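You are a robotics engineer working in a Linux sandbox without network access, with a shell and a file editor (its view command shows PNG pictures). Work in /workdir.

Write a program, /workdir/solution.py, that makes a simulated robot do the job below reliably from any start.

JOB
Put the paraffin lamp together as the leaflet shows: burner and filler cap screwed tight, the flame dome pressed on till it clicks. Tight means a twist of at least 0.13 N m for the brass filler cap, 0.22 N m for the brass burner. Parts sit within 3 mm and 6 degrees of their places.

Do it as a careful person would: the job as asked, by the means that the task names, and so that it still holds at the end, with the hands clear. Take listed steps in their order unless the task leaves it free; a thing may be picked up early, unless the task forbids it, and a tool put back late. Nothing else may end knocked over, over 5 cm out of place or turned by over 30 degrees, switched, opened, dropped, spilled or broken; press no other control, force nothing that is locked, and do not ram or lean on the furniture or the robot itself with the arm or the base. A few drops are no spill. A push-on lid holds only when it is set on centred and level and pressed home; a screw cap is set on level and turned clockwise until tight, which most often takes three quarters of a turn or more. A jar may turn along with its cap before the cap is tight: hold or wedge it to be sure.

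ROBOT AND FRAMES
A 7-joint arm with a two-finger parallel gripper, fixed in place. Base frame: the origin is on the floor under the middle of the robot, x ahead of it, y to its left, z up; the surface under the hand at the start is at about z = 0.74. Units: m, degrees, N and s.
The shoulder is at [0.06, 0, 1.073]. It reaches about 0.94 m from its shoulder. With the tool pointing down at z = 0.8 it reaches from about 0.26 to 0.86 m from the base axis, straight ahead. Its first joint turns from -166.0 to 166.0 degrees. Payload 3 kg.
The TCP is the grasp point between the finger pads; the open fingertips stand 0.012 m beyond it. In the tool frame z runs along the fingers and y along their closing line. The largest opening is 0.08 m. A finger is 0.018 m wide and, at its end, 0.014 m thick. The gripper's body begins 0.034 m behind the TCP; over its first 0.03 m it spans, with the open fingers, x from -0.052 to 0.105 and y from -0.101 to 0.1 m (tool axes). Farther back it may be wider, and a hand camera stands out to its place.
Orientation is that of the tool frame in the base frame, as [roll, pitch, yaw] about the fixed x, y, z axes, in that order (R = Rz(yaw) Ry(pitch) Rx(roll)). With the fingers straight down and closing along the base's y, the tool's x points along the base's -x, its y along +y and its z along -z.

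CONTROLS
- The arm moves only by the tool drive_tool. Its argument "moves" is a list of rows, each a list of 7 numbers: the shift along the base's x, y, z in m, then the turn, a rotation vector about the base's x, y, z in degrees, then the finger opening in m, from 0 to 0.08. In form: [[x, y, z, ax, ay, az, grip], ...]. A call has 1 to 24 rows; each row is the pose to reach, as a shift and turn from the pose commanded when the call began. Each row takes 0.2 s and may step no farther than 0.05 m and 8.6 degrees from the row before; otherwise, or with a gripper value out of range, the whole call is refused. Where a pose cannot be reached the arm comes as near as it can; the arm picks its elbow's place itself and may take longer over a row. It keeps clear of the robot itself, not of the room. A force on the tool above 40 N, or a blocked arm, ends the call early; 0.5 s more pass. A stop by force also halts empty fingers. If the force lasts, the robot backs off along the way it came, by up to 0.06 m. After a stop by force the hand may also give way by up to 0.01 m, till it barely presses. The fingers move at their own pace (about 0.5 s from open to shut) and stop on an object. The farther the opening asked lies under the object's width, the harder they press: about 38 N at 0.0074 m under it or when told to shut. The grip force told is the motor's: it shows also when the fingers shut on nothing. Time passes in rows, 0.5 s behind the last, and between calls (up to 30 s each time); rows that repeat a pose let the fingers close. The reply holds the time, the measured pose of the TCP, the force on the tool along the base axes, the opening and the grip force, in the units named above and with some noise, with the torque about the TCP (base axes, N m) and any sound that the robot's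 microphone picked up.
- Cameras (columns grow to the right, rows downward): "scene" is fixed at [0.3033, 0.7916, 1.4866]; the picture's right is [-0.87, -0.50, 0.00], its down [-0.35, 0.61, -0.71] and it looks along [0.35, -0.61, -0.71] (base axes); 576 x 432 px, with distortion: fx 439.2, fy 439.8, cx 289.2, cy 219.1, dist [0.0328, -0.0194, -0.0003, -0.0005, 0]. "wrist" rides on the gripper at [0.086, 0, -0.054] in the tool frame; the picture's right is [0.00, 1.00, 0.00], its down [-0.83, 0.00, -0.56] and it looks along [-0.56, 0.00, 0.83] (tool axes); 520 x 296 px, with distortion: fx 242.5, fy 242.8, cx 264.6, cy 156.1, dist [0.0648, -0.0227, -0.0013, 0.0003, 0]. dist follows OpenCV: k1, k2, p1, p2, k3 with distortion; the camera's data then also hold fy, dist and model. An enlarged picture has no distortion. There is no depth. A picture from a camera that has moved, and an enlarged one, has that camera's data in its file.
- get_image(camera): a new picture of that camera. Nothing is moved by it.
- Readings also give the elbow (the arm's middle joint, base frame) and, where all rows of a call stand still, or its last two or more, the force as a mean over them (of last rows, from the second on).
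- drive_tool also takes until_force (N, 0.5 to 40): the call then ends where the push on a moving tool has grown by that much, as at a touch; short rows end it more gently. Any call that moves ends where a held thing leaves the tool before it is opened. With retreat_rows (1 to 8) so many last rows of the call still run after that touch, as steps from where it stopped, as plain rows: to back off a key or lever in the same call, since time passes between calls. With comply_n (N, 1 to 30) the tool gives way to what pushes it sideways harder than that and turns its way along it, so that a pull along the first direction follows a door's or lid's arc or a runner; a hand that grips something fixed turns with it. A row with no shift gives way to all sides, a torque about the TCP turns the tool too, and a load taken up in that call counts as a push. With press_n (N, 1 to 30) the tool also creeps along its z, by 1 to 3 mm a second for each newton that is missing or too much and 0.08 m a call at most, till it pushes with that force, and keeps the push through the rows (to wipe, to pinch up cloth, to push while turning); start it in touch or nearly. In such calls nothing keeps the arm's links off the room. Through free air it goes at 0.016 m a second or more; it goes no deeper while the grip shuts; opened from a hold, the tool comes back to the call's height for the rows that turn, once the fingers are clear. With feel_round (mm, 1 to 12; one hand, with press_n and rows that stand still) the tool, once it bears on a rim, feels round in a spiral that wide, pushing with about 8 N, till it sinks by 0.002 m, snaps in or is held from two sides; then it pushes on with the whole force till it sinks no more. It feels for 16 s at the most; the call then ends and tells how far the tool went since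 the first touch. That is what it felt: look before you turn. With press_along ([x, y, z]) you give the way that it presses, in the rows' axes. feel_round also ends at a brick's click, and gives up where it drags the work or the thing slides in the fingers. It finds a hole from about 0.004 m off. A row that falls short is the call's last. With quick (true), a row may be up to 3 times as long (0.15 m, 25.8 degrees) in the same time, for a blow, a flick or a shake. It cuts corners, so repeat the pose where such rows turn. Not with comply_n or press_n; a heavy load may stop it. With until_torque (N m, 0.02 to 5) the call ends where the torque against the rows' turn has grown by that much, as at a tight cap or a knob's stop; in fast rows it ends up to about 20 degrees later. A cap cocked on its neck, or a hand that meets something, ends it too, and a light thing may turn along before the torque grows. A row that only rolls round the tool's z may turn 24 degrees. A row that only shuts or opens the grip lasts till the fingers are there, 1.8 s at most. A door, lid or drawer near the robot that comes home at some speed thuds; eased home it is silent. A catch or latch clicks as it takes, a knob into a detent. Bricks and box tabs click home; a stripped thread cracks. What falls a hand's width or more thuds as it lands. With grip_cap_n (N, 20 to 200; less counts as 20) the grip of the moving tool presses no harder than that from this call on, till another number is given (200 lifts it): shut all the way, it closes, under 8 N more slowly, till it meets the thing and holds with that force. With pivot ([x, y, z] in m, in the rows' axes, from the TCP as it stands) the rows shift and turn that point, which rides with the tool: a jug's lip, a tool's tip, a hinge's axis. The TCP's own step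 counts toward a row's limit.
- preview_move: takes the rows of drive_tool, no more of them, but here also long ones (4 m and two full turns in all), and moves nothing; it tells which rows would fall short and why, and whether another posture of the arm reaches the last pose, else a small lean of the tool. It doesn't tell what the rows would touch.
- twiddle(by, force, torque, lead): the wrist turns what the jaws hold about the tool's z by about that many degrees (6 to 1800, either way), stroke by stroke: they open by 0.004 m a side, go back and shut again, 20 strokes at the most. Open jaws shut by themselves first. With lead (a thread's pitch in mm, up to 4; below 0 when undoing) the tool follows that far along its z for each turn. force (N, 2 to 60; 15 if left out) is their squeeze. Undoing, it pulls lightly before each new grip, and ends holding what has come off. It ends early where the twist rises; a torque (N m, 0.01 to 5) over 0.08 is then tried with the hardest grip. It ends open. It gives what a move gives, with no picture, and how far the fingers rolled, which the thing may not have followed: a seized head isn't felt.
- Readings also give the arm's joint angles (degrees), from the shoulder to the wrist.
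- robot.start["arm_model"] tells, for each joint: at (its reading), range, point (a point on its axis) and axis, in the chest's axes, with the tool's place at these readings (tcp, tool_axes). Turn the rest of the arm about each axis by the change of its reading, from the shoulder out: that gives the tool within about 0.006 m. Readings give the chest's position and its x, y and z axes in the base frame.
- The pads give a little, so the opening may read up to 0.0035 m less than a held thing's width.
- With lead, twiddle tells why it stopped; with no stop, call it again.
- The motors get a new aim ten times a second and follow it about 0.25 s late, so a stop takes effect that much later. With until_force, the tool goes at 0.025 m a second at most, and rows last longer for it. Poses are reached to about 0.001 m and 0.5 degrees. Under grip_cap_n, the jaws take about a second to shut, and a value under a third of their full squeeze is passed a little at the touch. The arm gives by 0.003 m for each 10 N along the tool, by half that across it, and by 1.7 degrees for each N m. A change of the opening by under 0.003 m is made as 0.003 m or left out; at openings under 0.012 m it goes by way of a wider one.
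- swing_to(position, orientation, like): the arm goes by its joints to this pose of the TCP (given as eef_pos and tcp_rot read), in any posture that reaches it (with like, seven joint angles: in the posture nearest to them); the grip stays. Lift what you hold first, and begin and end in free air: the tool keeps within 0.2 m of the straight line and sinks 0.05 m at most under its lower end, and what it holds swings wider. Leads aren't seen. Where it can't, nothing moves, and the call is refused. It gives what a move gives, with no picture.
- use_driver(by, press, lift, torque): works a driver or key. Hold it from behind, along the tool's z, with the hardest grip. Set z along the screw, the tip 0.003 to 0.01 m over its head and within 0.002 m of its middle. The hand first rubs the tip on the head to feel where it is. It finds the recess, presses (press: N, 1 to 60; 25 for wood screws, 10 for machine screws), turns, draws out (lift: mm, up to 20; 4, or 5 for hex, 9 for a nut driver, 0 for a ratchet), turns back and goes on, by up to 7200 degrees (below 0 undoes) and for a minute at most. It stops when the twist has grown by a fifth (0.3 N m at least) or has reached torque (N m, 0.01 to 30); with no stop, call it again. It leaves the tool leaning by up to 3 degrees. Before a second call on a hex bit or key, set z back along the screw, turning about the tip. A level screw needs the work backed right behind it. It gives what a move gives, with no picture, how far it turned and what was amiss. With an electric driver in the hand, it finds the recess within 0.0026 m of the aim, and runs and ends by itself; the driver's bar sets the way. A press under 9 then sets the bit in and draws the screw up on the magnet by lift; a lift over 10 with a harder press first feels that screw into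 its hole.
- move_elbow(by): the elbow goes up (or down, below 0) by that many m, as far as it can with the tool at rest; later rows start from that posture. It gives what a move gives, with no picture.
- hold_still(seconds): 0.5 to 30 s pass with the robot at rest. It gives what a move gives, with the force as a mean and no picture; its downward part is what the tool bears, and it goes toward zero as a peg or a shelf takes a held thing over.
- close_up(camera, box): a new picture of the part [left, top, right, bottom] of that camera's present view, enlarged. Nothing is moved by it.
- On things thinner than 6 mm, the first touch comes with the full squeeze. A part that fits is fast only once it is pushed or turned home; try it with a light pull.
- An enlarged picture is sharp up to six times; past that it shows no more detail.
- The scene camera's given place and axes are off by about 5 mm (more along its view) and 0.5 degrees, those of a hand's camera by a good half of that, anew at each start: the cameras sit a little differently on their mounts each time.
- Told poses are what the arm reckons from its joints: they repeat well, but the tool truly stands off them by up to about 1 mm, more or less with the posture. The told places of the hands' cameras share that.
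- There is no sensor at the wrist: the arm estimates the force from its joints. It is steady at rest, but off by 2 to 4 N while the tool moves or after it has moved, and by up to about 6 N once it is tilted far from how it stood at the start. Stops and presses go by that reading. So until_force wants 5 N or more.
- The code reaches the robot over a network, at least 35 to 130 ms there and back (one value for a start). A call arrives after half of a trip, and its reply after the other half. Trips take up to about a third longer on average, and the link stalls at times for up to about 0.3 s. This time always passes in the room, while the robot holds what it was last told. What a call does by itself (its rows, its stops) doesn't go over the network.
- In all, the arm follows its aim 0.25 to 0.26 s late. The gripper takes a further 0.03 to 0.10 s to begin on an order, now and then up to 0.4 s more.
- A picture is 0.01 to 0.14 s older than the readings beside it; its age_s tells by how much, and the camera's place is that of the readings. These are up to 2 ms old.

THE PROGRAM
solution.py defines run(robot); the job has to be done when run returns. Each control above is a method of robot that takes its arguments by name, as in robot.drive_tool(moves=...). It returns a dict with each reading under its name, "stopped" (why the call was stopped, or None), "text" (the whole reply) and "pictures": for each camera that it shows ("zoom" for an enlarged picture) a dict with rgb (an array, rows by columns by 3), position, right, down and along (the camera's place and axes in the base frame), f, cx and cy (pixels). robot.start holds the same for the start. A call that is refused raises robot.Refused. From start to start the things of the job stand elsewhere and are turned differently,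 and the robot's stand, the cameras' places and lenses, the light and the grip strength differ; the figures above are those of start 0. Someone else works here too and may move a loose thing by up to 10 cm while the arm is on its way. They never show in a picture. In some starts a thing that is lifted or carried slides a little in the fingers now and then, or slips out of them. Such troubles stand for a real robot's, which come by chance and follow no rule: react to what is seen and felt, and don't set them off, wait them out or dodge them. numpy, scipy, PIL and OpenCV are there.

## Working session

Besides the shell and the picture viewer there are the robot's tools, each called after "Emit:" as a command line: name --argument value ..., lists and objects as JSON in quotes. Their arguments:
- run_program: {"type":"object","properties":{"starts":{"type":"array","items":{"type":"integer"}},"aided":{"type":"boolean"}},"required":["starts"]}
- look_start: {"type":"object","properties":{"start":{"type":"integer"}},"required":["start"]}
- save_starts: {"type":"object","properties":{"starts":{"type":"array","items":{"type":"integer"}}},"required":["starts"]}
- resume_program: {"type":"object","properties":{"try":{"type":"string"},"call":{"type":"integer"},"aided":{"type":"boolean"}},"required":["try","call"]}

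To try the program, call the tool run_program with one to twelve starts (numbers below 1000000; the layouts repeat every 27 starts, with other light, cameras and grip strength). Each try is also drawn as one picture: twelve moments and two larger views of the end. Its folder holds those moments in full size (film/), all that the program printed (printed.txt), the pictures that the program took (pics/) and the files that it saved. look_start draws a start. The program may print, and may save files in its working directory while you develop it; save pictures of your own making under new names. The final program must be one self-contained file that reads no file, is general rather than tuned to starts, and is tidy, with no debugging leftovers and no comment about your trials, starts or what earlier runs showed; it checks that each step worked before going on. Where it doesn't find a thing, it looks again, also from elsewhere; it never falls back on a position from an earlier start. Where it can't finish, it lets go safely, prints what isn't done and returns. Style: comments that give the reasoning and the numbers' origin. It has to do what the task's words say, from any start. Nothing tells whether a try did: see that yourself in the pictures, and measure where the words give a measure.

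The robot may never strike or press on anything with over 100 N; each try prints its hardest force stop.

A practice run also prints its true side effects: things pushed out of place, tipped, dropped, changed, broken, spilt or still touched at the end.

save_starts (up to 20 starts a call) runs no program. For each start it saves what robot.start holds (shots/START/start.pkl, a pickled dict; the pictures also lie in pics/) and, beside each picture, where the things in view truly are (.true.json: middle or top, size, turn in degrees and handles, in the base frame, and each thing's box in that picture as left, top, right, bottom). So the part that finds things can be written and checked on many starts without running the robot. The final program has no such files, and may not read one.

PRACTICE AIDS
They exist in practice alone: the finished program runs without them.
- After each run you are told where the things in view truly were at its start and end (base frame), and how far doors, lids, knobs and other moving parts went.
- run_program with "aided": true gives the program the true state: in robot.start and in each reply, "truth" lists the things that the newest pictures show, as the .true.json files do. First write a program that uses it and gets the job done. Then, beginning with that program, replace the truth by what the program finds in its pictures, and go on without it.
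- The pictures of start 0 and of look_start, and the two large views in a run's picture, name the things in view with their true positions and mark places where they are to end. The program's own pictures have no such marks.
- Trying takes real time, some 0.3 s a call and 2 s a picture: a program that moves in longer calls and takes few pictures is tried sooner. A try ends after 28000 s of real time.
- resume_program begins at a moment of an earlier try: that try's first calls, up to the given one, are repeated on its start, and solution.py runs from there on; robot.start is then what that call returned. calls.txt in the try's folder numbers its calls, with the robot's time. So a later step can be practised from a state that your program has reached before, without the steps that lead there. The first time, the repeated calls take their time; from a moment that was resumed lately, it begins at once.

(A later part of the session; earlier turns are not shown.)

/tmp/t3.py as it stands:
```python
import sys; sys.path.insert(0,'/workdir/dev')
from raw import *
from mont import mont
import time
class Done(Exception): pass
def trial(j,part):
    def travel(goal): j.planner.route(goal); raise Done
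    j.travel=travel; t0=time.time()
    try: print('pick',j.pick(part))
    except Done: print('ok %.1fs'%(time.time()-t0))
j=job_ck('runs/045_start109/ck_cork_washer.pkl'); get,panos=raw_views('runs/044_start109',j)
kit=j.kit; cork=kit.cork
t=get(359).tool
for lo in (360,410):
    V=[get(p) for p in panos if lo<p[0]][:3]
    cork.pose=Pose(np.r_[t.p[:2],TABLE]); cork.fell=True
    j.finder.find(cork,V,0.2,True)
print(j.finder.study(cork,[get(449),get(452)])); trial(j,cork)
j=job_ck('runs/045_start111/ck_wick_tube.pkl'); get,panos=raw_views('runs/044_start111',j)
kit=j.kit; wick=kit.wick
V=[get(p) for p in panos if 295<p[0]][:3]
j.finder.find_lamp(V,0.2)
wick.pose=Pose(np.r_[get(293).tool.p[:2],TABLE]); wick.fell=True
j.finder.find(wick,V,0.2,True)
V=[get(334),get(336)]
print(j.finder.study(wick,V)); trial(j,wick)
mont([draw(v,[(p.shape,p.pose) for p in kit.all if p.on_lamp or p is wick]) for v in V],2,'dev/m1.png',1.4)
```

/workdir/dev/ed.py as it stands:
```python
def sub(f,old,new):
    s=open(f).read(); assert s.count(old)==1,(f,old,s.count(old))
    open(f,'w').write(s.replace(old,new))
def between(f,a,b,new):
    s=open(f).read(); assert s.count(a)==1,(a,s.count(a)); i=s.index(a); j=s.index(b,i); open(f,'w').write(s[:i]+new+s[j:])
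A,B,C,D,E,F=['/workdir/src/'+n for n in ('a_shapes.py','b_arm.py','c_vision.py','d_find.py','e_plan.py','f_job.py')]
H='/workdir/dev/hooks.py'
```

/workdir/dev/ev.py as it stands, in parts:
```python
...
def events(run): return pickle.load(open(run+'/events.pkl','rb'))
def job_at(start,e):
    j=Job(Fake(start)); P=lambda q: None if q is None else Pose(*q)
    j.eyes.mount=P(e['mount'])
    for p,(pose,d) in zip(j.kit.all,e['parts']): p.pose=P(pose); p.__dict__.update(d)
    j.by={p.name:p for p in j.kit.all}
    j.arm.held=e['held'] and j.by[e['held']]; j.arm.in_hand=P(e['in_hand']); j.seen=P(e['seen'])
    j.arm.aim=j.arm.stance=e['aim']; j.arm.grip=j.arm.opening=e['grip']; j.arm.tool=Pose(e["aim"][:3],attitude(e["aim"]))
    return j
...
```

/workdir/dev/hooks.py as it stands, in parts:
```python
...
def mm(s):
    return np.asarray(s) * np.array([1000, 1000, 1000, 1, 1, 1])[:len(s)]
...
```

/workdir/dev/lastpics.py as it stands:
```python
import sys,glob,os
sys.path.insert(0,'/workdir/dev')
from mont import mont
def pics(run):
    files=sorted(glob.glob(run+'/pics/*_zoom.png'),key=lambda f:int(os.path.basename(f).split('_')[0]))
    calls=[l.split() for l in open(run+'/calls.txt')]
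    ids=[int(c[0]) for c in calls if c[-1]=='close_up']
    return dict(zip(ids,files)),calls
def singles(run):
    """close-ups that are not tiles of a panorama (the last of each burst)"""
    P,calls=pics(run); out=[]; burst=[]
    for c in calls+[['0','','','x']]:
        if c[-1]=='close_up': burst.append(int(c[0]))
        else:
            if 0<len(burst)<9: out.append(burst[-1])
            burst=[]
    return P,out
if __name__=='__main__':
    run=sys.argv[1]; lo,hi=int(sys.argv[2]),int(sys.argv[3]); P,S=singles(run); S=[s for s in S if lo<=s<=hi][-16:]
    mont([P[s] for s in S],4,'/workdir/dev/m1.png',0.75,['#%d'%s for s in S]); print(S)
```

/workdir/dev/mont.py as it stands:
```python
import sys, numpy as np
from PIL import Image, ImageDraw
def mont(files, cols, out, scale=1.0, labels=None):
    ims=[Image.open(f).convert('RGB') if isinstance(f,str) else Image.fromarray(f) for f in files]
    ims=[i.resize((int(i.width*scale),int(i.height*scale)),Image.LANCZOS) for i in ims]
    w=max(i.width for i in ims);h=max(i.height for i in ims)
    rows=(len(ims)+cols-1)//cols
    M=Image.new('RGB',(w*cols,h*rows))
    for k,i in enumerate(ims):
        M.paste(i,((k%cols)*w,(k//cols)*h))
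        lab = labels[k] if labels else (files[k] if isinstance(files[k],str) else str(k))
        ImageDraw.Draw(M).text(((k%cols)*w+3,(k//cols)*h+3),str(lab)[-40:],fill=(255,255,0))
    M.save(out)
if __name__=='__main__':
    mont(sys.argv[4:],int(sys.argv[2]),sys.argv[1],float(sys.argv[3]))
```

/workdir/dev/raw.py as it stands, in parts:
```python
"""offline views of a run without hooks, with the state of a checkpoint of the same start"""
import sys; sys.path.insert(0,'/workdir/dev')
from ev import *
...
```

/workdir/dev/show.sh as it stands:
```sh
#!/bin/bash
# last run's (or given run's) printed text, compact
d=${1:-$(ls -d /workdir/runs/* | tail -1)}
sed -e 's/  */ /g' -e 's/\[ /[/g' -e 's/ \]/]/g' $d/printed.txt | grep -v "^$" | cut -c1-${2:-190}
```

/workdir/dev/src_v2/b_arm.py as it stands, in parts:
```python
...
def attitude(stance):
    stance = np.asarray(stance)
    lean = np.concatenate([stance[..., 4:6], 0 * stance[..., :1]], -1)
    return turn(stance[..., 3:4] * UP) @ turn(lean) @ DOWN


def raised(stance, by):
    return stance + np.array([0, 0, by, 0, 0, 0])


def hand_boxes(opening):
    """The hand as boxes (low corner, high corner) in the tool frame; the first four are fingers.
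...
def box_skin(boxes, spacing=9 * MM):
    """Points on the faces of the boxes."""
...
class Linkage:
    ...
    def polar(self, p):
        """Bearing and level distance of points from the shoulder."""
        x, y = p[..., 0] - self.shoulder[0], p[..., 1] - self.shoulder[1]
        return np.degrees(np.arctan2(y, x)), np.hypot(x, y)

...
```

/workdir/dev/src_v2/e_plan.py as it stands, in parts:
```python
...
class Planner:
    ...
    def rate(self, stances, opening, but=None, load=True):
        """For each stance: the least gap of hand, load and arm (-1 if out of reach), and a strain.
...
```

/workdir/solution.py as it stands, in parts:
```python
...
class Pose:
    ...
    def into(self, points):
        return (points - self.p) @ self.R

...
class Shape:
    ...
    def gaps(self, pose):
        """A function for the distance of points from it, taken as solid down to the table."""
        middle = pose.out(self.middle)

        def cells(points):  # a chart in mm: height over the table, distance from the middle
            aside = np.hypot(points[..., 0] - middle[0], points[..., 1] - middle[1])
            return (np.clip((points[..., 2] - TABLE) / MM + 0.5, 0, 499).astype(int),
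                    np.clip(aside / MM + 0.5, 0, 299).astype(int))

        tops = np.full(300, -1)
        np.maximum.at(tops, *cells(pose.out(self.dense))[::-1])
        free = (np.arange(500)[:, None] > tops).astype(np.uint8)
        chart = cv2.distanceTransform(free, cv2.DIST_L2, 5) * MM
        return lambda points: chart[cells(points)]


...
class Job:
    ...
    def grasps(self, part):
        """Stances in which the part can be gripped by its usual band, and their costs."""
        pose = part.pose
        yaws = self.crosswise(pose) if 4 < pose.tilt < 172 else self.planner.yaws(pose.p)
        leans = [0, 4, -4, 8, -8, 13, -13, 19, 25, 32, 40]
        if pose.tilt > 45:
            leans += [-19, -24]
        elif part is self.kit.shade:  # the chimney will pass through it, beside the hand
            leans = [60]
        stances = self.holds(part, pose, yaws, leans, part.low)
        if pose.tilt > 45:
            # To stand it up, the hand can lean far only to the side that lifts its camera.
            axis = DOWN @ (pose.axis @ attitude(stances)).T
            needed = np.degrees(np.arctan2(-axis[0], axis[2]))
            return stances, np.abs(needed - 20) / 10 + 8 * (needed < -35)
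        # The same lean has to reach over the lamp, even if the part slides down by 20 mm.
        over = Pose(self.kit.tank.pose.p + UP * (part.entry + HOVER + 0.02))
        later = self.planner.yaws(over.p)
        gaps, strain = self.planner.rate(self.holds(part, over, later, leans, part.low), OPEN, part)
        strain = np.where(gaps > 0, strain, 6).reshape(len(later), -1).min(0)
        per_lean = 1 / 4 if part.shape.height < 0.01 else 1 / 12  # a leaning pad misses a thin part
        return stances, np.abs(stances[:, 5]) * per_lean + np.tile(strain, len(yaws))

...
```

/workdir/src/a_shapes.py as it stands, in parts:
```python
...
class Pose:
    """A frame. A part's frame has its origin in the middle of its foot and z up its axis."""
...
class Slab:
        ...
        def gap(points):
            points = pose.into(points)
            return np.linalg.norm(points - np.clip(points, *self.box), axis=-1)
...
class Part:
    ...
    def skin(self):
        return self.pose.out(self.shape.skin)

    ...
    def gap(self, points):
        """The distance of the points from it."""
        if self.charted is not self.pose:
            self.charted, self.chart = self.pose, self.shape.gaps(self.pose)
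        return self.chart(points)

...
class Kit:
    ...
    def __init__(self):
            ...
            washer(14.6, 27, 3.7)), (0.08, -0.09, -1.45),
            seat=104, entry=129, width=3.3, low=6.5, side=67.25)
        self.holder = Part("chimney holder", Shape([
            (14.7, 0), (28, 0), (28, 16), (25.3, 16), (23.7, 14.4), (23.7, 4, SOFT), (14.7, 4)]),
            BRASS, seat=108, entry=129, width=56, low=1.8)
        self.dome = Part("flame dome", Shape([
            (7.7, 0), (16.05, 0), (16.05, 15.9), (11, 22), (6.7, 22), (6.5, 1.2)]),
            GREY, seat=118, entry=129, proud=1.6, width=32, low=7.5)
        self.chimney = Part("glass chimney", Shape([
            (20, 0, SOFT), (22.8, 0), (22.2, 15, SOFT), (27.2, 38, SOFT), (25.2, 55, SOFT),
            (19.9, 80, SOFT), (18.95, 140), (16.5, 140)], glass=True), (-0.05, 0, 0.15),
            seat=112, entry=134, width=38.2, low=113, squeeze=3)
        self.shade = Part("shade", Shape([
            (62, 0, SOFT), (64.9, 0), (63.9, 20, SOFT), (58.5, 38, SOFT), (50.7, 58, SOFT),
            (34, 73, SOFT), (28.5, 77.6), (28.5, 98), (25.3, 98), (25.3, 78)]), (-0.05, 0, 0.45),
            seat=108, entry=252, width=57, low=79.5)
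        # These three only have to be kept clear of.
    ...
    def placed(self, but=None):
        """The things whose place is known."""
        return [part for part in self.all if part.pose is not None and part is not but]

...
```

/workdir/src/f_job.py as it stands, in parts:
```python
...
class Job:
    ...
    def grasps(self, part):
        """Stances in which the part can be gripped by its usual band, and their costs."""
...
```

```bash
cd /workdir && for r in 1 13 3; do dev/show.sh runs/047_start$r 170 | grep -E "study (glass chimney|shade) [0-9]" | tail -1; done; cat > /tmp/t6.py <<'EOF'
import sys; sys.path.insert(0,'/workdir/dev')
from raw import *
for r,name in ((1,'glass chimney'),(13,'shade'),(3,'shade')):
    run='runs/047_start%d'%r; start,E=events(run)
    e=[x for x in E if x['kind']=='study' and x['args'][0]==name][-1]
    j=job_at(start,e); part=j.by[name]; kit=j.kit; part.pose=Pose(*e['after'][kit.all.index(part)])
    print('==',r,name,mm(part.pose.p),part.pose.axis,'polar',j.arm.linkage.polar(part.middle))
    st,c=j.grasps(part)
    g=j.planner.rate(raised(st,0.004),0.08,part,False)[0]
    clear=np.ptp(part.skin[:,2])+0.04
    g2=j.planner.rate(raised(st,clear),0.08)[0]
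    for s,a,b in zip(st,g,g2): print(mm(s),'%.0f %.0f'%(a*1000,b*1000))
EOF
python /tmp/t6.py
```

```text
#1304/742 study glass chimney 0.65 [718.6 650.6 770.6] moved [1.8 1.5 -1.3] tilt 95.1 T[752,590] y50 t95 z726
#1547/789 study shade 0.76 [444.6 458. 801.6] moved [-0.4 -1. -2.7] tilt 82.4 T[486,430] y60 t82 z714
#1494/850 study shade 0.88 [484.1 211.2 809.3] moved [0.5 0.1 -2.4] tilt 117.4 T[444,227] y74 t118 z697
== 1 glass chimney [718.6 650.6 770.6] [ 0.5 -0.9 -0.1] polar (np.float64(40.41525063591717), np.float64(0.9096743314514358))
[778.2 543.9 762.6 -60.8  -0.    0. ] -1000 -1000
[778.  544.2 762.7 -60.8  -0.    4. ] -1000 -1000
[778.4 543.6 762.6 -60.8  -0.   -4. ] -1000 -1000
[778.3 543.8 762.6 -60.8  -0.    8. ] -1000 -1000
[778.5 543.3 762.5 -60.8  -0.   -8. ] -1000 -1000
[778.8 543.  762.5 -60.8  -0.   13. ] -1000 -1000
[778.7 543.1 762.4 -60.8  -0.  -13. ] -1000 -1000
[779.3 542.  762.4 -60.8  -0.   19. ] -1000 -1000
[779.7 541.2 762.2 -60.8  -0.   25. ] -1000 -1000
[780.1 540.5 762.  -60.8  -0.   32. ] -1000 -1000
[780.5 539.8 761.7 -60.8  -0.   40. ] -1000 -1000
[778.8 542.9 762.3 -60.8  -0.  -19. ] -1000 -1000
[778.8 542.8 762.2 -60.8  -0.  -24. ] -1000 -1000
[778.2 543.9 762.6 119.2   0.    0. ] -1000 -1000
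[778.4 543.6 762.6 119.2   0.    4. ] -1000 -1000
[778.  544.2 762.7 119.2   0.   -4. ] -1000 -1000
[778.5 543.3 762.5 119.2   0.    8. ] -1000 -1000
[778.3 543.8 762.6 119.2   0.   -8. ] -1000 -1000
[778.7 543.1 762.4 119.2   0.   13. ] -1000 -1000
[778.8 543.  762.5 119.2   0.  -13. ] -1000 -1000
[778.8 542.9 762.3 119.2   0.   19. ] -1000 -1000
[778.8 542.8 762.1 119.2   0.   25. ] -1000 -1000
[778.8 542.8 761.9 119.2   0.   32. ] -1000 -1000
[778.7 543.  761.7 119.2   0.   40. ] -1000 -1000
[779.3 542.  762.4 119.2   0.  -19. ] -1000 -1000
[779.6 541.4 762.2 119.2   0.  -24. ] -1000 -1000
== 13 shade [444.6 458.  801.6] [ 0.8 -0.6  0.1] polar (np.float64(45.382069578939195), np.float64(0.604440183911101))
[517.5 407.3 816.5 -34.8  -0.    0. ] 0 108
[518.1 406.9 816.6 -34.8  -0.    4. ] 0 109
[516.9 407.7 816.4 -34.8  -0.   -4. ] 0 107
[518.6 406.5 816.6 -34.8  -0.    8. ] 0 109
[516.3 408.1 816.4 -34.8  -0.   -8. ] 0 107
[519.3 406.  816.6 -34.8  -0.   13. ] 0 106
[516.7 407.8 816.4 -34.8  -0.  -13. ] 0 106
[519.9 405.6 816.6 -34.8  -0.   19. ] 0 99
[520.4 405.2 816.6 -34.8  -0.   25. ] 0 93
[520.9 404.9 816.4 -34.8  -0.   32. ] 0 83
[521.2 404.7 816.2 -34.8  -0.   40. ] -5 72
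[517.1 407.6 816.4 -34.8  -0.  -19. ] 0 106
[517.4 407.4 816.4 -34.8  -0.  -24. ] -1000 106
[517.5 407.3 816.5 145.2   0.    0. ] 0 77
[516.9 407.7 816.4 145.2   0.    4. ] 0 83
[518.1 406.9 816.6 145.2   0.   -4. ] 0 72
[516.3 408.1 816.4 145.2   0.    8. ] 0 89
[518.6 406.5 816.6 145.2   0.   -8. ] 0 68
[516.7 407.8 816.4 145.2   0.   13. ] 0 98
[519.3 406.  816.6 145.2   0.  -13. ] 0 65
[517.1 407.6 816.4 145.2   0.   19. ] 0 106
[517.4 407.3 816.4 145.2   0.   25. ] 0 106
[517.7 407.2 816.3 145.2   0.   32. ] 0 106
[517.8 407.1 816.1 145.2   0.   40. ] 0 105
[519.9 405.6 816.6 145.2   0.  -19. ] 0 62
[520.3 405.3 816.6 145.2   0.  -24. ] 0 59
== 3 shade [484.1 211.2 809.3] [-0.8  0.3 -0.5] polar (np.float64(30.61368803386688), np.float64(0.4455446421501718))
[408.1 240.2 770.1 -20.9  -0.    0. ] -1000 67
[408.1 240.2 770.  -20.9  -0.    4. ] -1000 67
[408.1 240.2 770.2 -20.9  -0.   -4. ] -1000 68
[408.1 240.2 769.9 -20.9  -0.    8. ] 0 66
[408.2 240.1 770.4 -20.9  -0.   -8. ] -1000 69
[408.2 240.1 769.8 -20.9  -0.   13. ] 0 66
[408.4 240.1 770.6 -20.9  -0.  -13. ] -1000 69
[408.5 240.  769.7 -20.9  -0.   19. ] 0 66
[408.9 239.9 769.6 -20.9  -0.   25. ] 0 65
[409.4 239.7 769.6 -20.9  -0.   32. ] -13 45
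[410.2 239.4 769.6 -20.9  -0.   40. ] -37 23
[408.8 239.9 770.8 -20.9  -0.  -19. ] -1000 69
[409.1 239.8 771.  -20.9  -0.  -24. ] -1000 69
[408.1 240.2 770.1 159.1   0.    0. ] -1000 48
[408.1 240.2 770.2 159.1   0.    4. ] -1000 51
[408.1 240.2 770.  159.1   0.   -4. ] -1000 44
[408.2 240.1 770.4 159.1   0.    8. ] -1000 56
[408.1 240.2 769.9 159.1   0.   -8. ] 0 40
[408.4 240.1 770.6 159.1   0.   13. ] -1000 63
[408.2 240.1 769.8 159.1   0.  -13. ] 0 33
[408.8 239.9 770.8 159.1   0.   19. ] -1000 69
[409.2 239.8 771.1 159.1   0.   25. ] 0 68
[408.6 240.  770.8 159.1   0.   32. ] -1000 67
[407.4 240.4 770.  159.1   0.   40. ] -1000 66
[408.5 240.  769.7 159.1   0.  -19. ] 0 27
[408.8 239.9 769.6 159.1   0.  -24. ] 0 24
```

```bash
cd /workdir && python - <<'EOF'
import sys; sys.path.insert(0,'dev')
from ed import *
sub(F,"            leans += [-19, -24]\n","            leans += [-19, -24] + [50, 60, 70] * (part is self.kit.shade)  # clear of its belly\n")
EOF
python /tmp/t6.py | sed -n '/== 13/,/== 3/p' | grep -E " (50|60|70)\. \]"; (python dev/dry.py 20 2>&1 | tail -1 | cut -c1-330) & (python dev/dry.py 12 2>&1 | tail -1 | cut -c1-330); wait; python dev/final.py && cp solution.py dev/final_v3.py
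```

```text
[521.3 404.7 815.8 -34.8  -0.   50. ] -31 54
[521.  404.9 815.2 -34.8  -0.   60. ] -49 33
[520.3 405.3 814.6 -34.8  -0.   70. ] -68 14
[517.7 407.1 815.8 145.2   0.   50. ] 0 104
[517.4 407.3 815.4 145.2   0.   60. ] 0 93
[516.8 407.7 814.8 145.2   0.   70. ] -3 83
L20 rows 2065 cpu 27 j6 19 |  | red: hid 0 gap 26 yaw -30 lean 0 | cap: hid 0 gap 37 yaw 70 lean 0, sweep 310 | tube: hid 0 gap 21 yaw -30 lean 0 | cork: hid 0 gap 46 yaw 20 lean 4 | burner: hid 0 gap 21 yaw 180 lean 25, sweep 310, sweep 125 | ring: hid 0 gap 43 yaw 68 lean 0 | holder: hid 0 gap 25 yaw -10 lean 4 | dome: hid 0 g
L12 rows 1993 cpu 31 j6 19 |  | red: hid 8 gap 7 yaw 40 lean 0 | cap: hid 0 gap 37 yaw 30 lean -4, sweep 310 | tube: hid 0 gap 21 yaw -30 lean 0 | cork: hid 0 gap 30 yaw 30 lean 4 | burner: hid 0 gap 32 yaw 70 lean 0, sweep 310, sweep 120 | ring: hid 0 gap 43 yaw 72 lean 0 | holder: hid 0 gap 31 yaw 60 lean 0 | dome: hid 0 gap 3
1844 lines
unused: []
unused local outline {'eye'}
unused local hides {'eye'}
dev words: []
```

```bash
cd /workdir && python - <<'EOF'
import sys; sys.path.insert(0,'dev')
from ed import *
sub(A,"        return lambda points: chart[cells(points)]\n","""        if 45 < pose.tilt < 100:  # on its side, it also leaves the room beyond its top free
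            return lambda points: np.maximum(chart[cells(points)],
                                             pose.into(points)[..., 2] - self.height)
        return lambda points: chart[cells(points)]
""")
EOF
python /tmp/t6.py | sed -n '/== 13/,/== 3/p' | grep -E " 145.2 "; python /tmp/t3.py | grep -E "grasp|ok"; python dev/final.py && cp solution.py dev/final_v3.py
```

```text
[517.5 407.3 816.5 145.2   0.    0. ] 0 77
[516.9 407.7 816.4 145.2   0.    4. ] 0 83
[518.1 406.9 816.6 145.2   0.   -4. ] 0 72
[516.3 408.1 816.4 145.2   0.    8. ] 0 89
[518.6 406.5 816.6 145.2   0.   -8. ] 0 68
[516.7 407.8 816.4 145.2   0.   13. ] 0 98
[519.3 406.  816.6 145.2   0.  -13. ] 0 65
[517.1 407.6 816.4 145.2   0.   19. ] 0 106
[517.4 407.3 816.4 145.2   0.   25. ] 0 106
[517.7 407.2 816.3 145.2   0.   32. ] 0 106
[517.8 407.1 816.1 145.2   0.   40. ] 0 105
[519.9 405.6 816.6 145.2   0.  -19. ] 0 62
[520.3 405.3 816.6 145.2   0.  -24. ] 0 59
[517.7 407.1 815.8 145.2   0.   50. ] 0 104
[517.4 407.3 815.4 145.2   0.   60. ] 0 93
[516.8 407.7 814.8 145.2   0.   70. ] -3 83
grasp cork washer [647.5 206.  845.3  66.6   0.    4. ] opening 56 width 42
ok 0.3s
grasp wick tube [607.7 190.8 833.3  86.5   0.    0. ] opening 29 width 22
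ok 0.1s
1847 lines
unused: []
unused local outline {'eye'}
unused local hides {'eye'}
dev words: []
```

```bash
cd /workdir && cat > /tmp/t7.py <<'EOF'
import sys; sys.path.insert(0,'/workdir/dev')
from raw import *
run='runs/047_start13'; start,E=events(run); name='shade'
e=[x for x in E if x['kind']=='study' and x['args'][0]==name][-1]
j=job_at(start,e); part=j.by[name]; kit=j.kit; part.pose=Pose(*e['after'][kit.all.index(part)])
st,c=j.grasps(part)
for s in st[(st[:,3]>0)&(st[:,5]>30)]:
    s=raised(s,0.004); R=attitude(s)
    print(mm(s),R[:,2])
    for k,b in enumerate(hand_boxes(0.071)):
        P=box_skin(b[None])@R.T+s[:3]
        g={p.name:round(float(p.gap(P).min())*1000) for p in kit.placed()}
        print('    ',k,{n:v for n,v in g.items() if v<8},'low %.0f'%(P[:,2].min()*1000)) if k>3 else 0
EOF
python /tmp/t7.py
```

```text
[517.7 407.2 820.3 145.2   0.   32. ] [ 0.4 -0.3 -0.8]
     4 {'shade': 0} low 839
     5 {'shade': 0} low 855
     6 {'shade': 0} low 824
     7 {} low 885
     8 {} low 894
[517.8 407.1 820.1 145.2   0.   40. ] [ 0.5 -0.4 -0.8]
     4 {'shade': 0} low 834
     5 {'shade': 0} low 847
     6 {'shade': 0} low 815
     7 {} low 882
     8 {} low 899
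[517.7 407.1 819.8 145.2   0.   50. ] [ 0.6 -0.4 -0.6]
     4 {'shade': 0} low 827
     5 {'shade': 0} low 835
     6 {'shade': 0} low 804
     7 {} low 876
     8 {} low 902
[517.4 407.3 819.4 145.2   0.   60. ] [ 0.7 -0.5 -0.5]
     4 {'shade': 0} low 820
     5 {'shade': 0} low 823
     6 {'shade': 0} low 792
     7 {'shade': 6} low 869
     8 {} low 903
[516.8 407.7 818.8 145.2   0.   70. ] [ 0.8 -0.5 -0.3]
     4 {'shade': 0} low 813
     5 {'shade': 0} low 811
     6 {'shade': 0} low 782
     7 {'shade': 0} low 860
     8 {} low 901
```

```bash
cd /workdir && python /tmp/t6.py | sed -n '/== 13/,/== 3/p' | grep -E " -34.8 "
```

```text
[517.5 407.3 816.5 -34.8  -0.    0. ] 0 108
[518.1 406.9 816.6 -34.8  -0.    4. ] 0 109
[516.9 407.7 816.4 -34.8  -0.   -4. ] 0 107
[518.6 406.5 816.6 -34.8  -0.    8. ] 0 109
[516.3 408.1 816.4 -34.8  -0.   -8. ] 0 107
[519.3 406.  816.6 -34.8  -0.   13. ] 0 106
[516.7 407.8 816.4 -34.8  -0.  -13. ] 0 106
[519.9 405.6 816.6 -34.8  -0.   19. ] 0 99
[520.4 405.2 816.6 -34.8  -0.   25. ] 0 93
[520.9 404.9 816.4 -34.8  -0.   32. ] 4 83
[521.2 404.7 816.2 -34.8  -0.   40. ] -5 72
[517.1 407.6 816.4 -34.8  -0.  -19. ] 0 106
[517.4 407.4 816.4 -34.8  -0.  -24. ] -1000 106
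[521.3 404.7 815.8 -34.8  -0.   50. ] -31 54
[521.  404.9 815.2 -34.8  -0.   60. ] -49 33
[520.3 405.3 814.6 -34.8  -0.   70. ] -68 14
```

```bash
cd /workdir && diff dev/final_v2.py solution.py | grep -v "^<" | cut -c1-110; free -m | head -2; python dev/dry.py 5 2>&1 | tail -1 | cut -c1-200
```

```text
121a122,125
>     def width(self, low, high):
>         """Its largest diameter between these heights."""
>         return 2 * self.dense[(self.dense[:, 2] >= low) & (self.dense[:, 2] <= high), 0].max()
> 
180a185,187
>         if 45 < pose.tilt < 100:  # on its side, it also leaves the room beyond its top free
>             return lambda points: np.maximum(chart[cells(points)],
>                                              pose.into(points)[..., 2] - self.height)
262c269
---
> BRASS, WOOD, GREY = (0.38, -1.0, -0.8), (0.18, -0.37, 0.05), (0, 0, 0)
278c285
---
>         self.red = Part("red washer", Shape(washer(8.5, 13.5, 4)), (1.0, -0.1, -0.4),
282c289
---
>             (8.4, 1.2)]), (0.3, -0.9, -0.6), seat=84, entry=94, proud=4.5, width=25, low=3)
287c294
---
>         self.cork = Part("cork washer", Shape(washer(13.6, 21, 4)), (0.28, -0.4, -0.1),
332a340,347
>     def to_do(self):
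>         return [part for part in self.order if not part.on_lamp]
> 
>     def covers(self, part):
>         """The loose parts on the lamp that this one can fall beneath, the uppermost first."""
>         above = {self.holder: [self.ring], self.dome: [self.holder, self.ring]}.get(part, [])
>         return [other for other in above if self.sits(other, other.pose)]
> 
667,668c682,684
---
>         miss = np.median([red - green, blue - green, (red + green + blue) / 3], 1) - part.tint
>         light = 1.0 if miss[2] > 0 else 1.5  # the hand often shades what it looks at
>         return 1 / (1 + ((miss / [0.3, 0.35, light]) ** 4).sum())
989a1006,1012
>     @staticmethod
>     def odds(part, places):
>         """From 1 down: how likely the thing has got to these places from its last known one."""
>         if part.pose is None:
>             return 1
>         return 1 / (1 + (np.linalg.norm((places - part.middle)[..., :2], axis=-1) / 0.6) ** 2)
> 
991,992c1014,1015
---
>         """The cells where a fallen part may lie: where new edges show, and on the lamp."""
>         kit, spots = self.kit, self.spots(part, 2.0)
998,999c1021,1023
---
>         amount *= self.odds(part, spots)
>         heights = [kit.filler.seat] + [kit.holder.seat] * kit.ring.on_lamp
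>         tops = kit.tank.pose.p + grid([-0.03, 0.03], [-0.03, 0.03], heights)
1001c1025
---
>         return np.vstack([spots[best[amount[best] > amount.max() / 4]], tops])
1018c1042,1043
---
>         leads = [self.judge(part, pose, [view], step, turns) for _, pose in leads[:5]]
>         return sorted(leads, key=lambda lead: -lead[0])
1023,1025c1048,1054
---
>             rated = []
>             for score, pose in leads:
>                 middle = pose.out(part.shape.middle)
>                 if any(np.linalg.norm(middle - place) < 0.02 for place in part.missed):
>                     score *= 0.75
>                 rated.append((score * self.odds(part, middle), (score, pose)))
>             return best_of(rated)[1] or (0.0, None)
1090c1119
---
>                      for _, pose in self.comb(part, view, spot[None], True)[:3]]
1366,1367c1395,1396
---
>     def holds(part, pose, yaws, leans, low):
>         """Stances that put the pads on the part in that pose, from that far over its foot on."""
1372c1401
---
>         pads = pose.p + pose.axis * (low + extent(pose.axis))[:, None]
1378a1408,1413
>     def crosswise(self, pose, turned=0):
>         """The yaws at which the closing line is square to a tilted axis, or turned from there."""
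>         allowed = self.planner.yaws(pose.p)
>         yaws = np.degrees(np.arctan2(pose.axis[1], pose.axis[0])) + turned + span(540, 180)
>         return yaws[(yaws > allowed[0] - 25) & (yaws < allowed[-1] + 25)]
> 
1380,1381c1415,1417
---
>         """Stances in which the part can be gripped by its usual band, and their costs."""
>         pose = part.pose
>         yaws = self.crosswise(pose) if 4 < pose.tilt < 172 else self.planner.yaws(pose.p)
1384c1420
---
>             leans += [-19, -24] + [50, 60, 70] * (part is self.kit.shade)  # clear of its belly
1387,1390c1423
---
>         stances = self.holds(part, pose, yaws, leans, part.low)
1399c1432
---
>         gaps, strain = self.planner.rate(self.holds(part, over, later, leans, part.low), OPEN, part)
1403a1437,1455
>     def grips(self, part):
>         """Ways to grip the part, the best first: stances, costs, width to span, width to pinch."""
>         shape, pose = part.shape, part.pose
>         widest = part.width if pose.tilt < 4 or part.side else 2 * shape.radius
>         usual = self.grasps(part)
>         yield *usual, widest + 0.014, part.width
>         yield *usual, widest + 0.007, part.width
>         if abs(pose.tilt - 90) < 30 and not part.side:
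>             # Where it lies hemmed in, any grip will do to bring it out: along it, or by its ends.
>             lows = np.arange(-4 * MM, shape.height - 0.012, 3 * MM)
>             for low in sorted(lows, key=lambda low: abs(low + PAD - shape.height / 2)):
>                 stances = self.holds(part, pose, self.crosswise(pose), [0, 8, -8], low)
>                 yield (stances, np.abs(stances[:, 5]) / 8,
>                        shape.width(low - 4 * MM, low + 2 * PAD + 4 * MM) + 0.007,
>                        shape.width(low + 2 * MM, low + 2 * PAD - 2 * MM))
>             ends = np.ptp(shape.skin @ (unit(pose.axis * [1, 1, 0]) @ pose.R))
>             stances = self.holds(part, pose, self.crosswise(pose, 90), [0, 8, -8], shape.height / 2)
>             yield stances, np.abs(stances[:, 5]) / 8, ends + 0.005, shape.height
> 
1409,1414d1460
1416,1417c1462,1470
---
>         for stances, cost, opening, width in self.grips(part):
>             cost = cost + 8 * self.planner.hidden(stances, self.eyes.mount.p, part.marks, part)
>             for yaw in part.tried:  # what went wrong then may have had to do with the way in
>                 cost += 0.5 * (abs(stances[:, 3] - yaw) < 25)
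>             opening = min(opening, OPEN)
>             stance = self.planner.choose(stances, cost, opening, clear + 0.032, but=part)
>             if stance is not None and width < opening - 4 * MM:
>                 break
>         else:
1441c1494
---
>         arm.fingers(width - part.squeeze)
1453c1506
---
>         part.worked, part.fast, part.fell, part.missed = 0, False, not upright, []
1476c1529,1532
---
>                 for shift, twist in ((0, 0), (3, 5), (10, 20))]
>         # A long slide goes the way the part's weight pulls, and bares more of its outline.
>         fits += [self.fit_held(view, Pose(-arm.tool.R[2] * way) * self.seen, 3 * MM, 3)
>                  for way in np.arange(6, 31, 6) * MM]
1531a1588,1596
>     def set_aside(self, other, part):
>         """Takes the other part out of the way of one that the hand cannot get at."""
>         other.on_lamp = False
>         self.locate(other)
>         if not self.pick(other):
>             raise Trouble(f"the hand has no room to grip the {part.name}")
>         part.fell = True  # it may have rested on the other one
>         self.set_down()
> 
1533,1534c1598,1599
---
>         """Sets aside the loose part that is nearest, if it is within half the hand's width."""
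>         loose = [other for other in self.kit.to_do() if other is not part]
1536,1542c1601,1603
---
>         if min(gaps, default=1) > 0.1:
>             raise Trouble(f"the hand has no room to grip the {part.name}")
>         self.set_aside(loose[np.argmin(gaps)], part)
1707c1768,1772
---
>         # What has fallen between the ring's spokes is hard to see, and cannot be gripped there.
>         covers = kit.covers(part)
>         unseen = covers and part.fell and len(part.missed) > 1
>         if not unseen:
>             self.locate(part)
1708a1774,1777
>         sunk = covers and part.skin[:, 2].min() < kit.ring.pose.p[2] - 2 * MM
>         if unseen or sunk and beside < kit.ring.shape.radius:
>             self.set_aside(covers[0], part)
>             return False
1713c1782,1783
---
>         due = part is kit.to_do()[0]
>         if not (due and kit.sits(part, part.pose)):
1717c1787
---
>             elif upright and due:
1720a1791
>                 return not due  # what had to come off goes back on first
1756,1757c1827,1831
---
>         for _ in range(2 * len(kit.order)):  # some parts may have to be fitted more than once
>             self.persist(self.fit_part, kit.to_do()[0])
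>             if not kit.to_do():
>                 return
>         raise Trouble("parts had to come off too often")
1766c1840
---
>         left = ", ".join(part.name for part in job.kit.to_do())
               total        used        free      shared  buff/cache   available
Mem:            3984         398        3312          13         562        3586
L5 rows 2012 cpu 31 j6 16 |  | red: hid 0 gap 29 yaw -30 lean 0 | cap: hid 0 gap 37 yaw 10 lean 13, sweep 310 | tube: hid 0 gap 18 yaw -40 lean -4 | cork: hid 0 gap 21 yaw 70 lean 0 | burner: hid 0 ga
```

```bash
cd /workdir; ls; cmp solution.py dev/final_v3.py && echo same; wc -l solution.py; python -m py_compile solution.py && echo ok; free -m
```

```text
dev
pics
runs
shots
solution.py
src
start0
same
1846 solution.py
ok
               total        used        free      shared  buff/cache   available
Mem:            3984         418        3298          13         555        3565
Swap:              0           0           0
```

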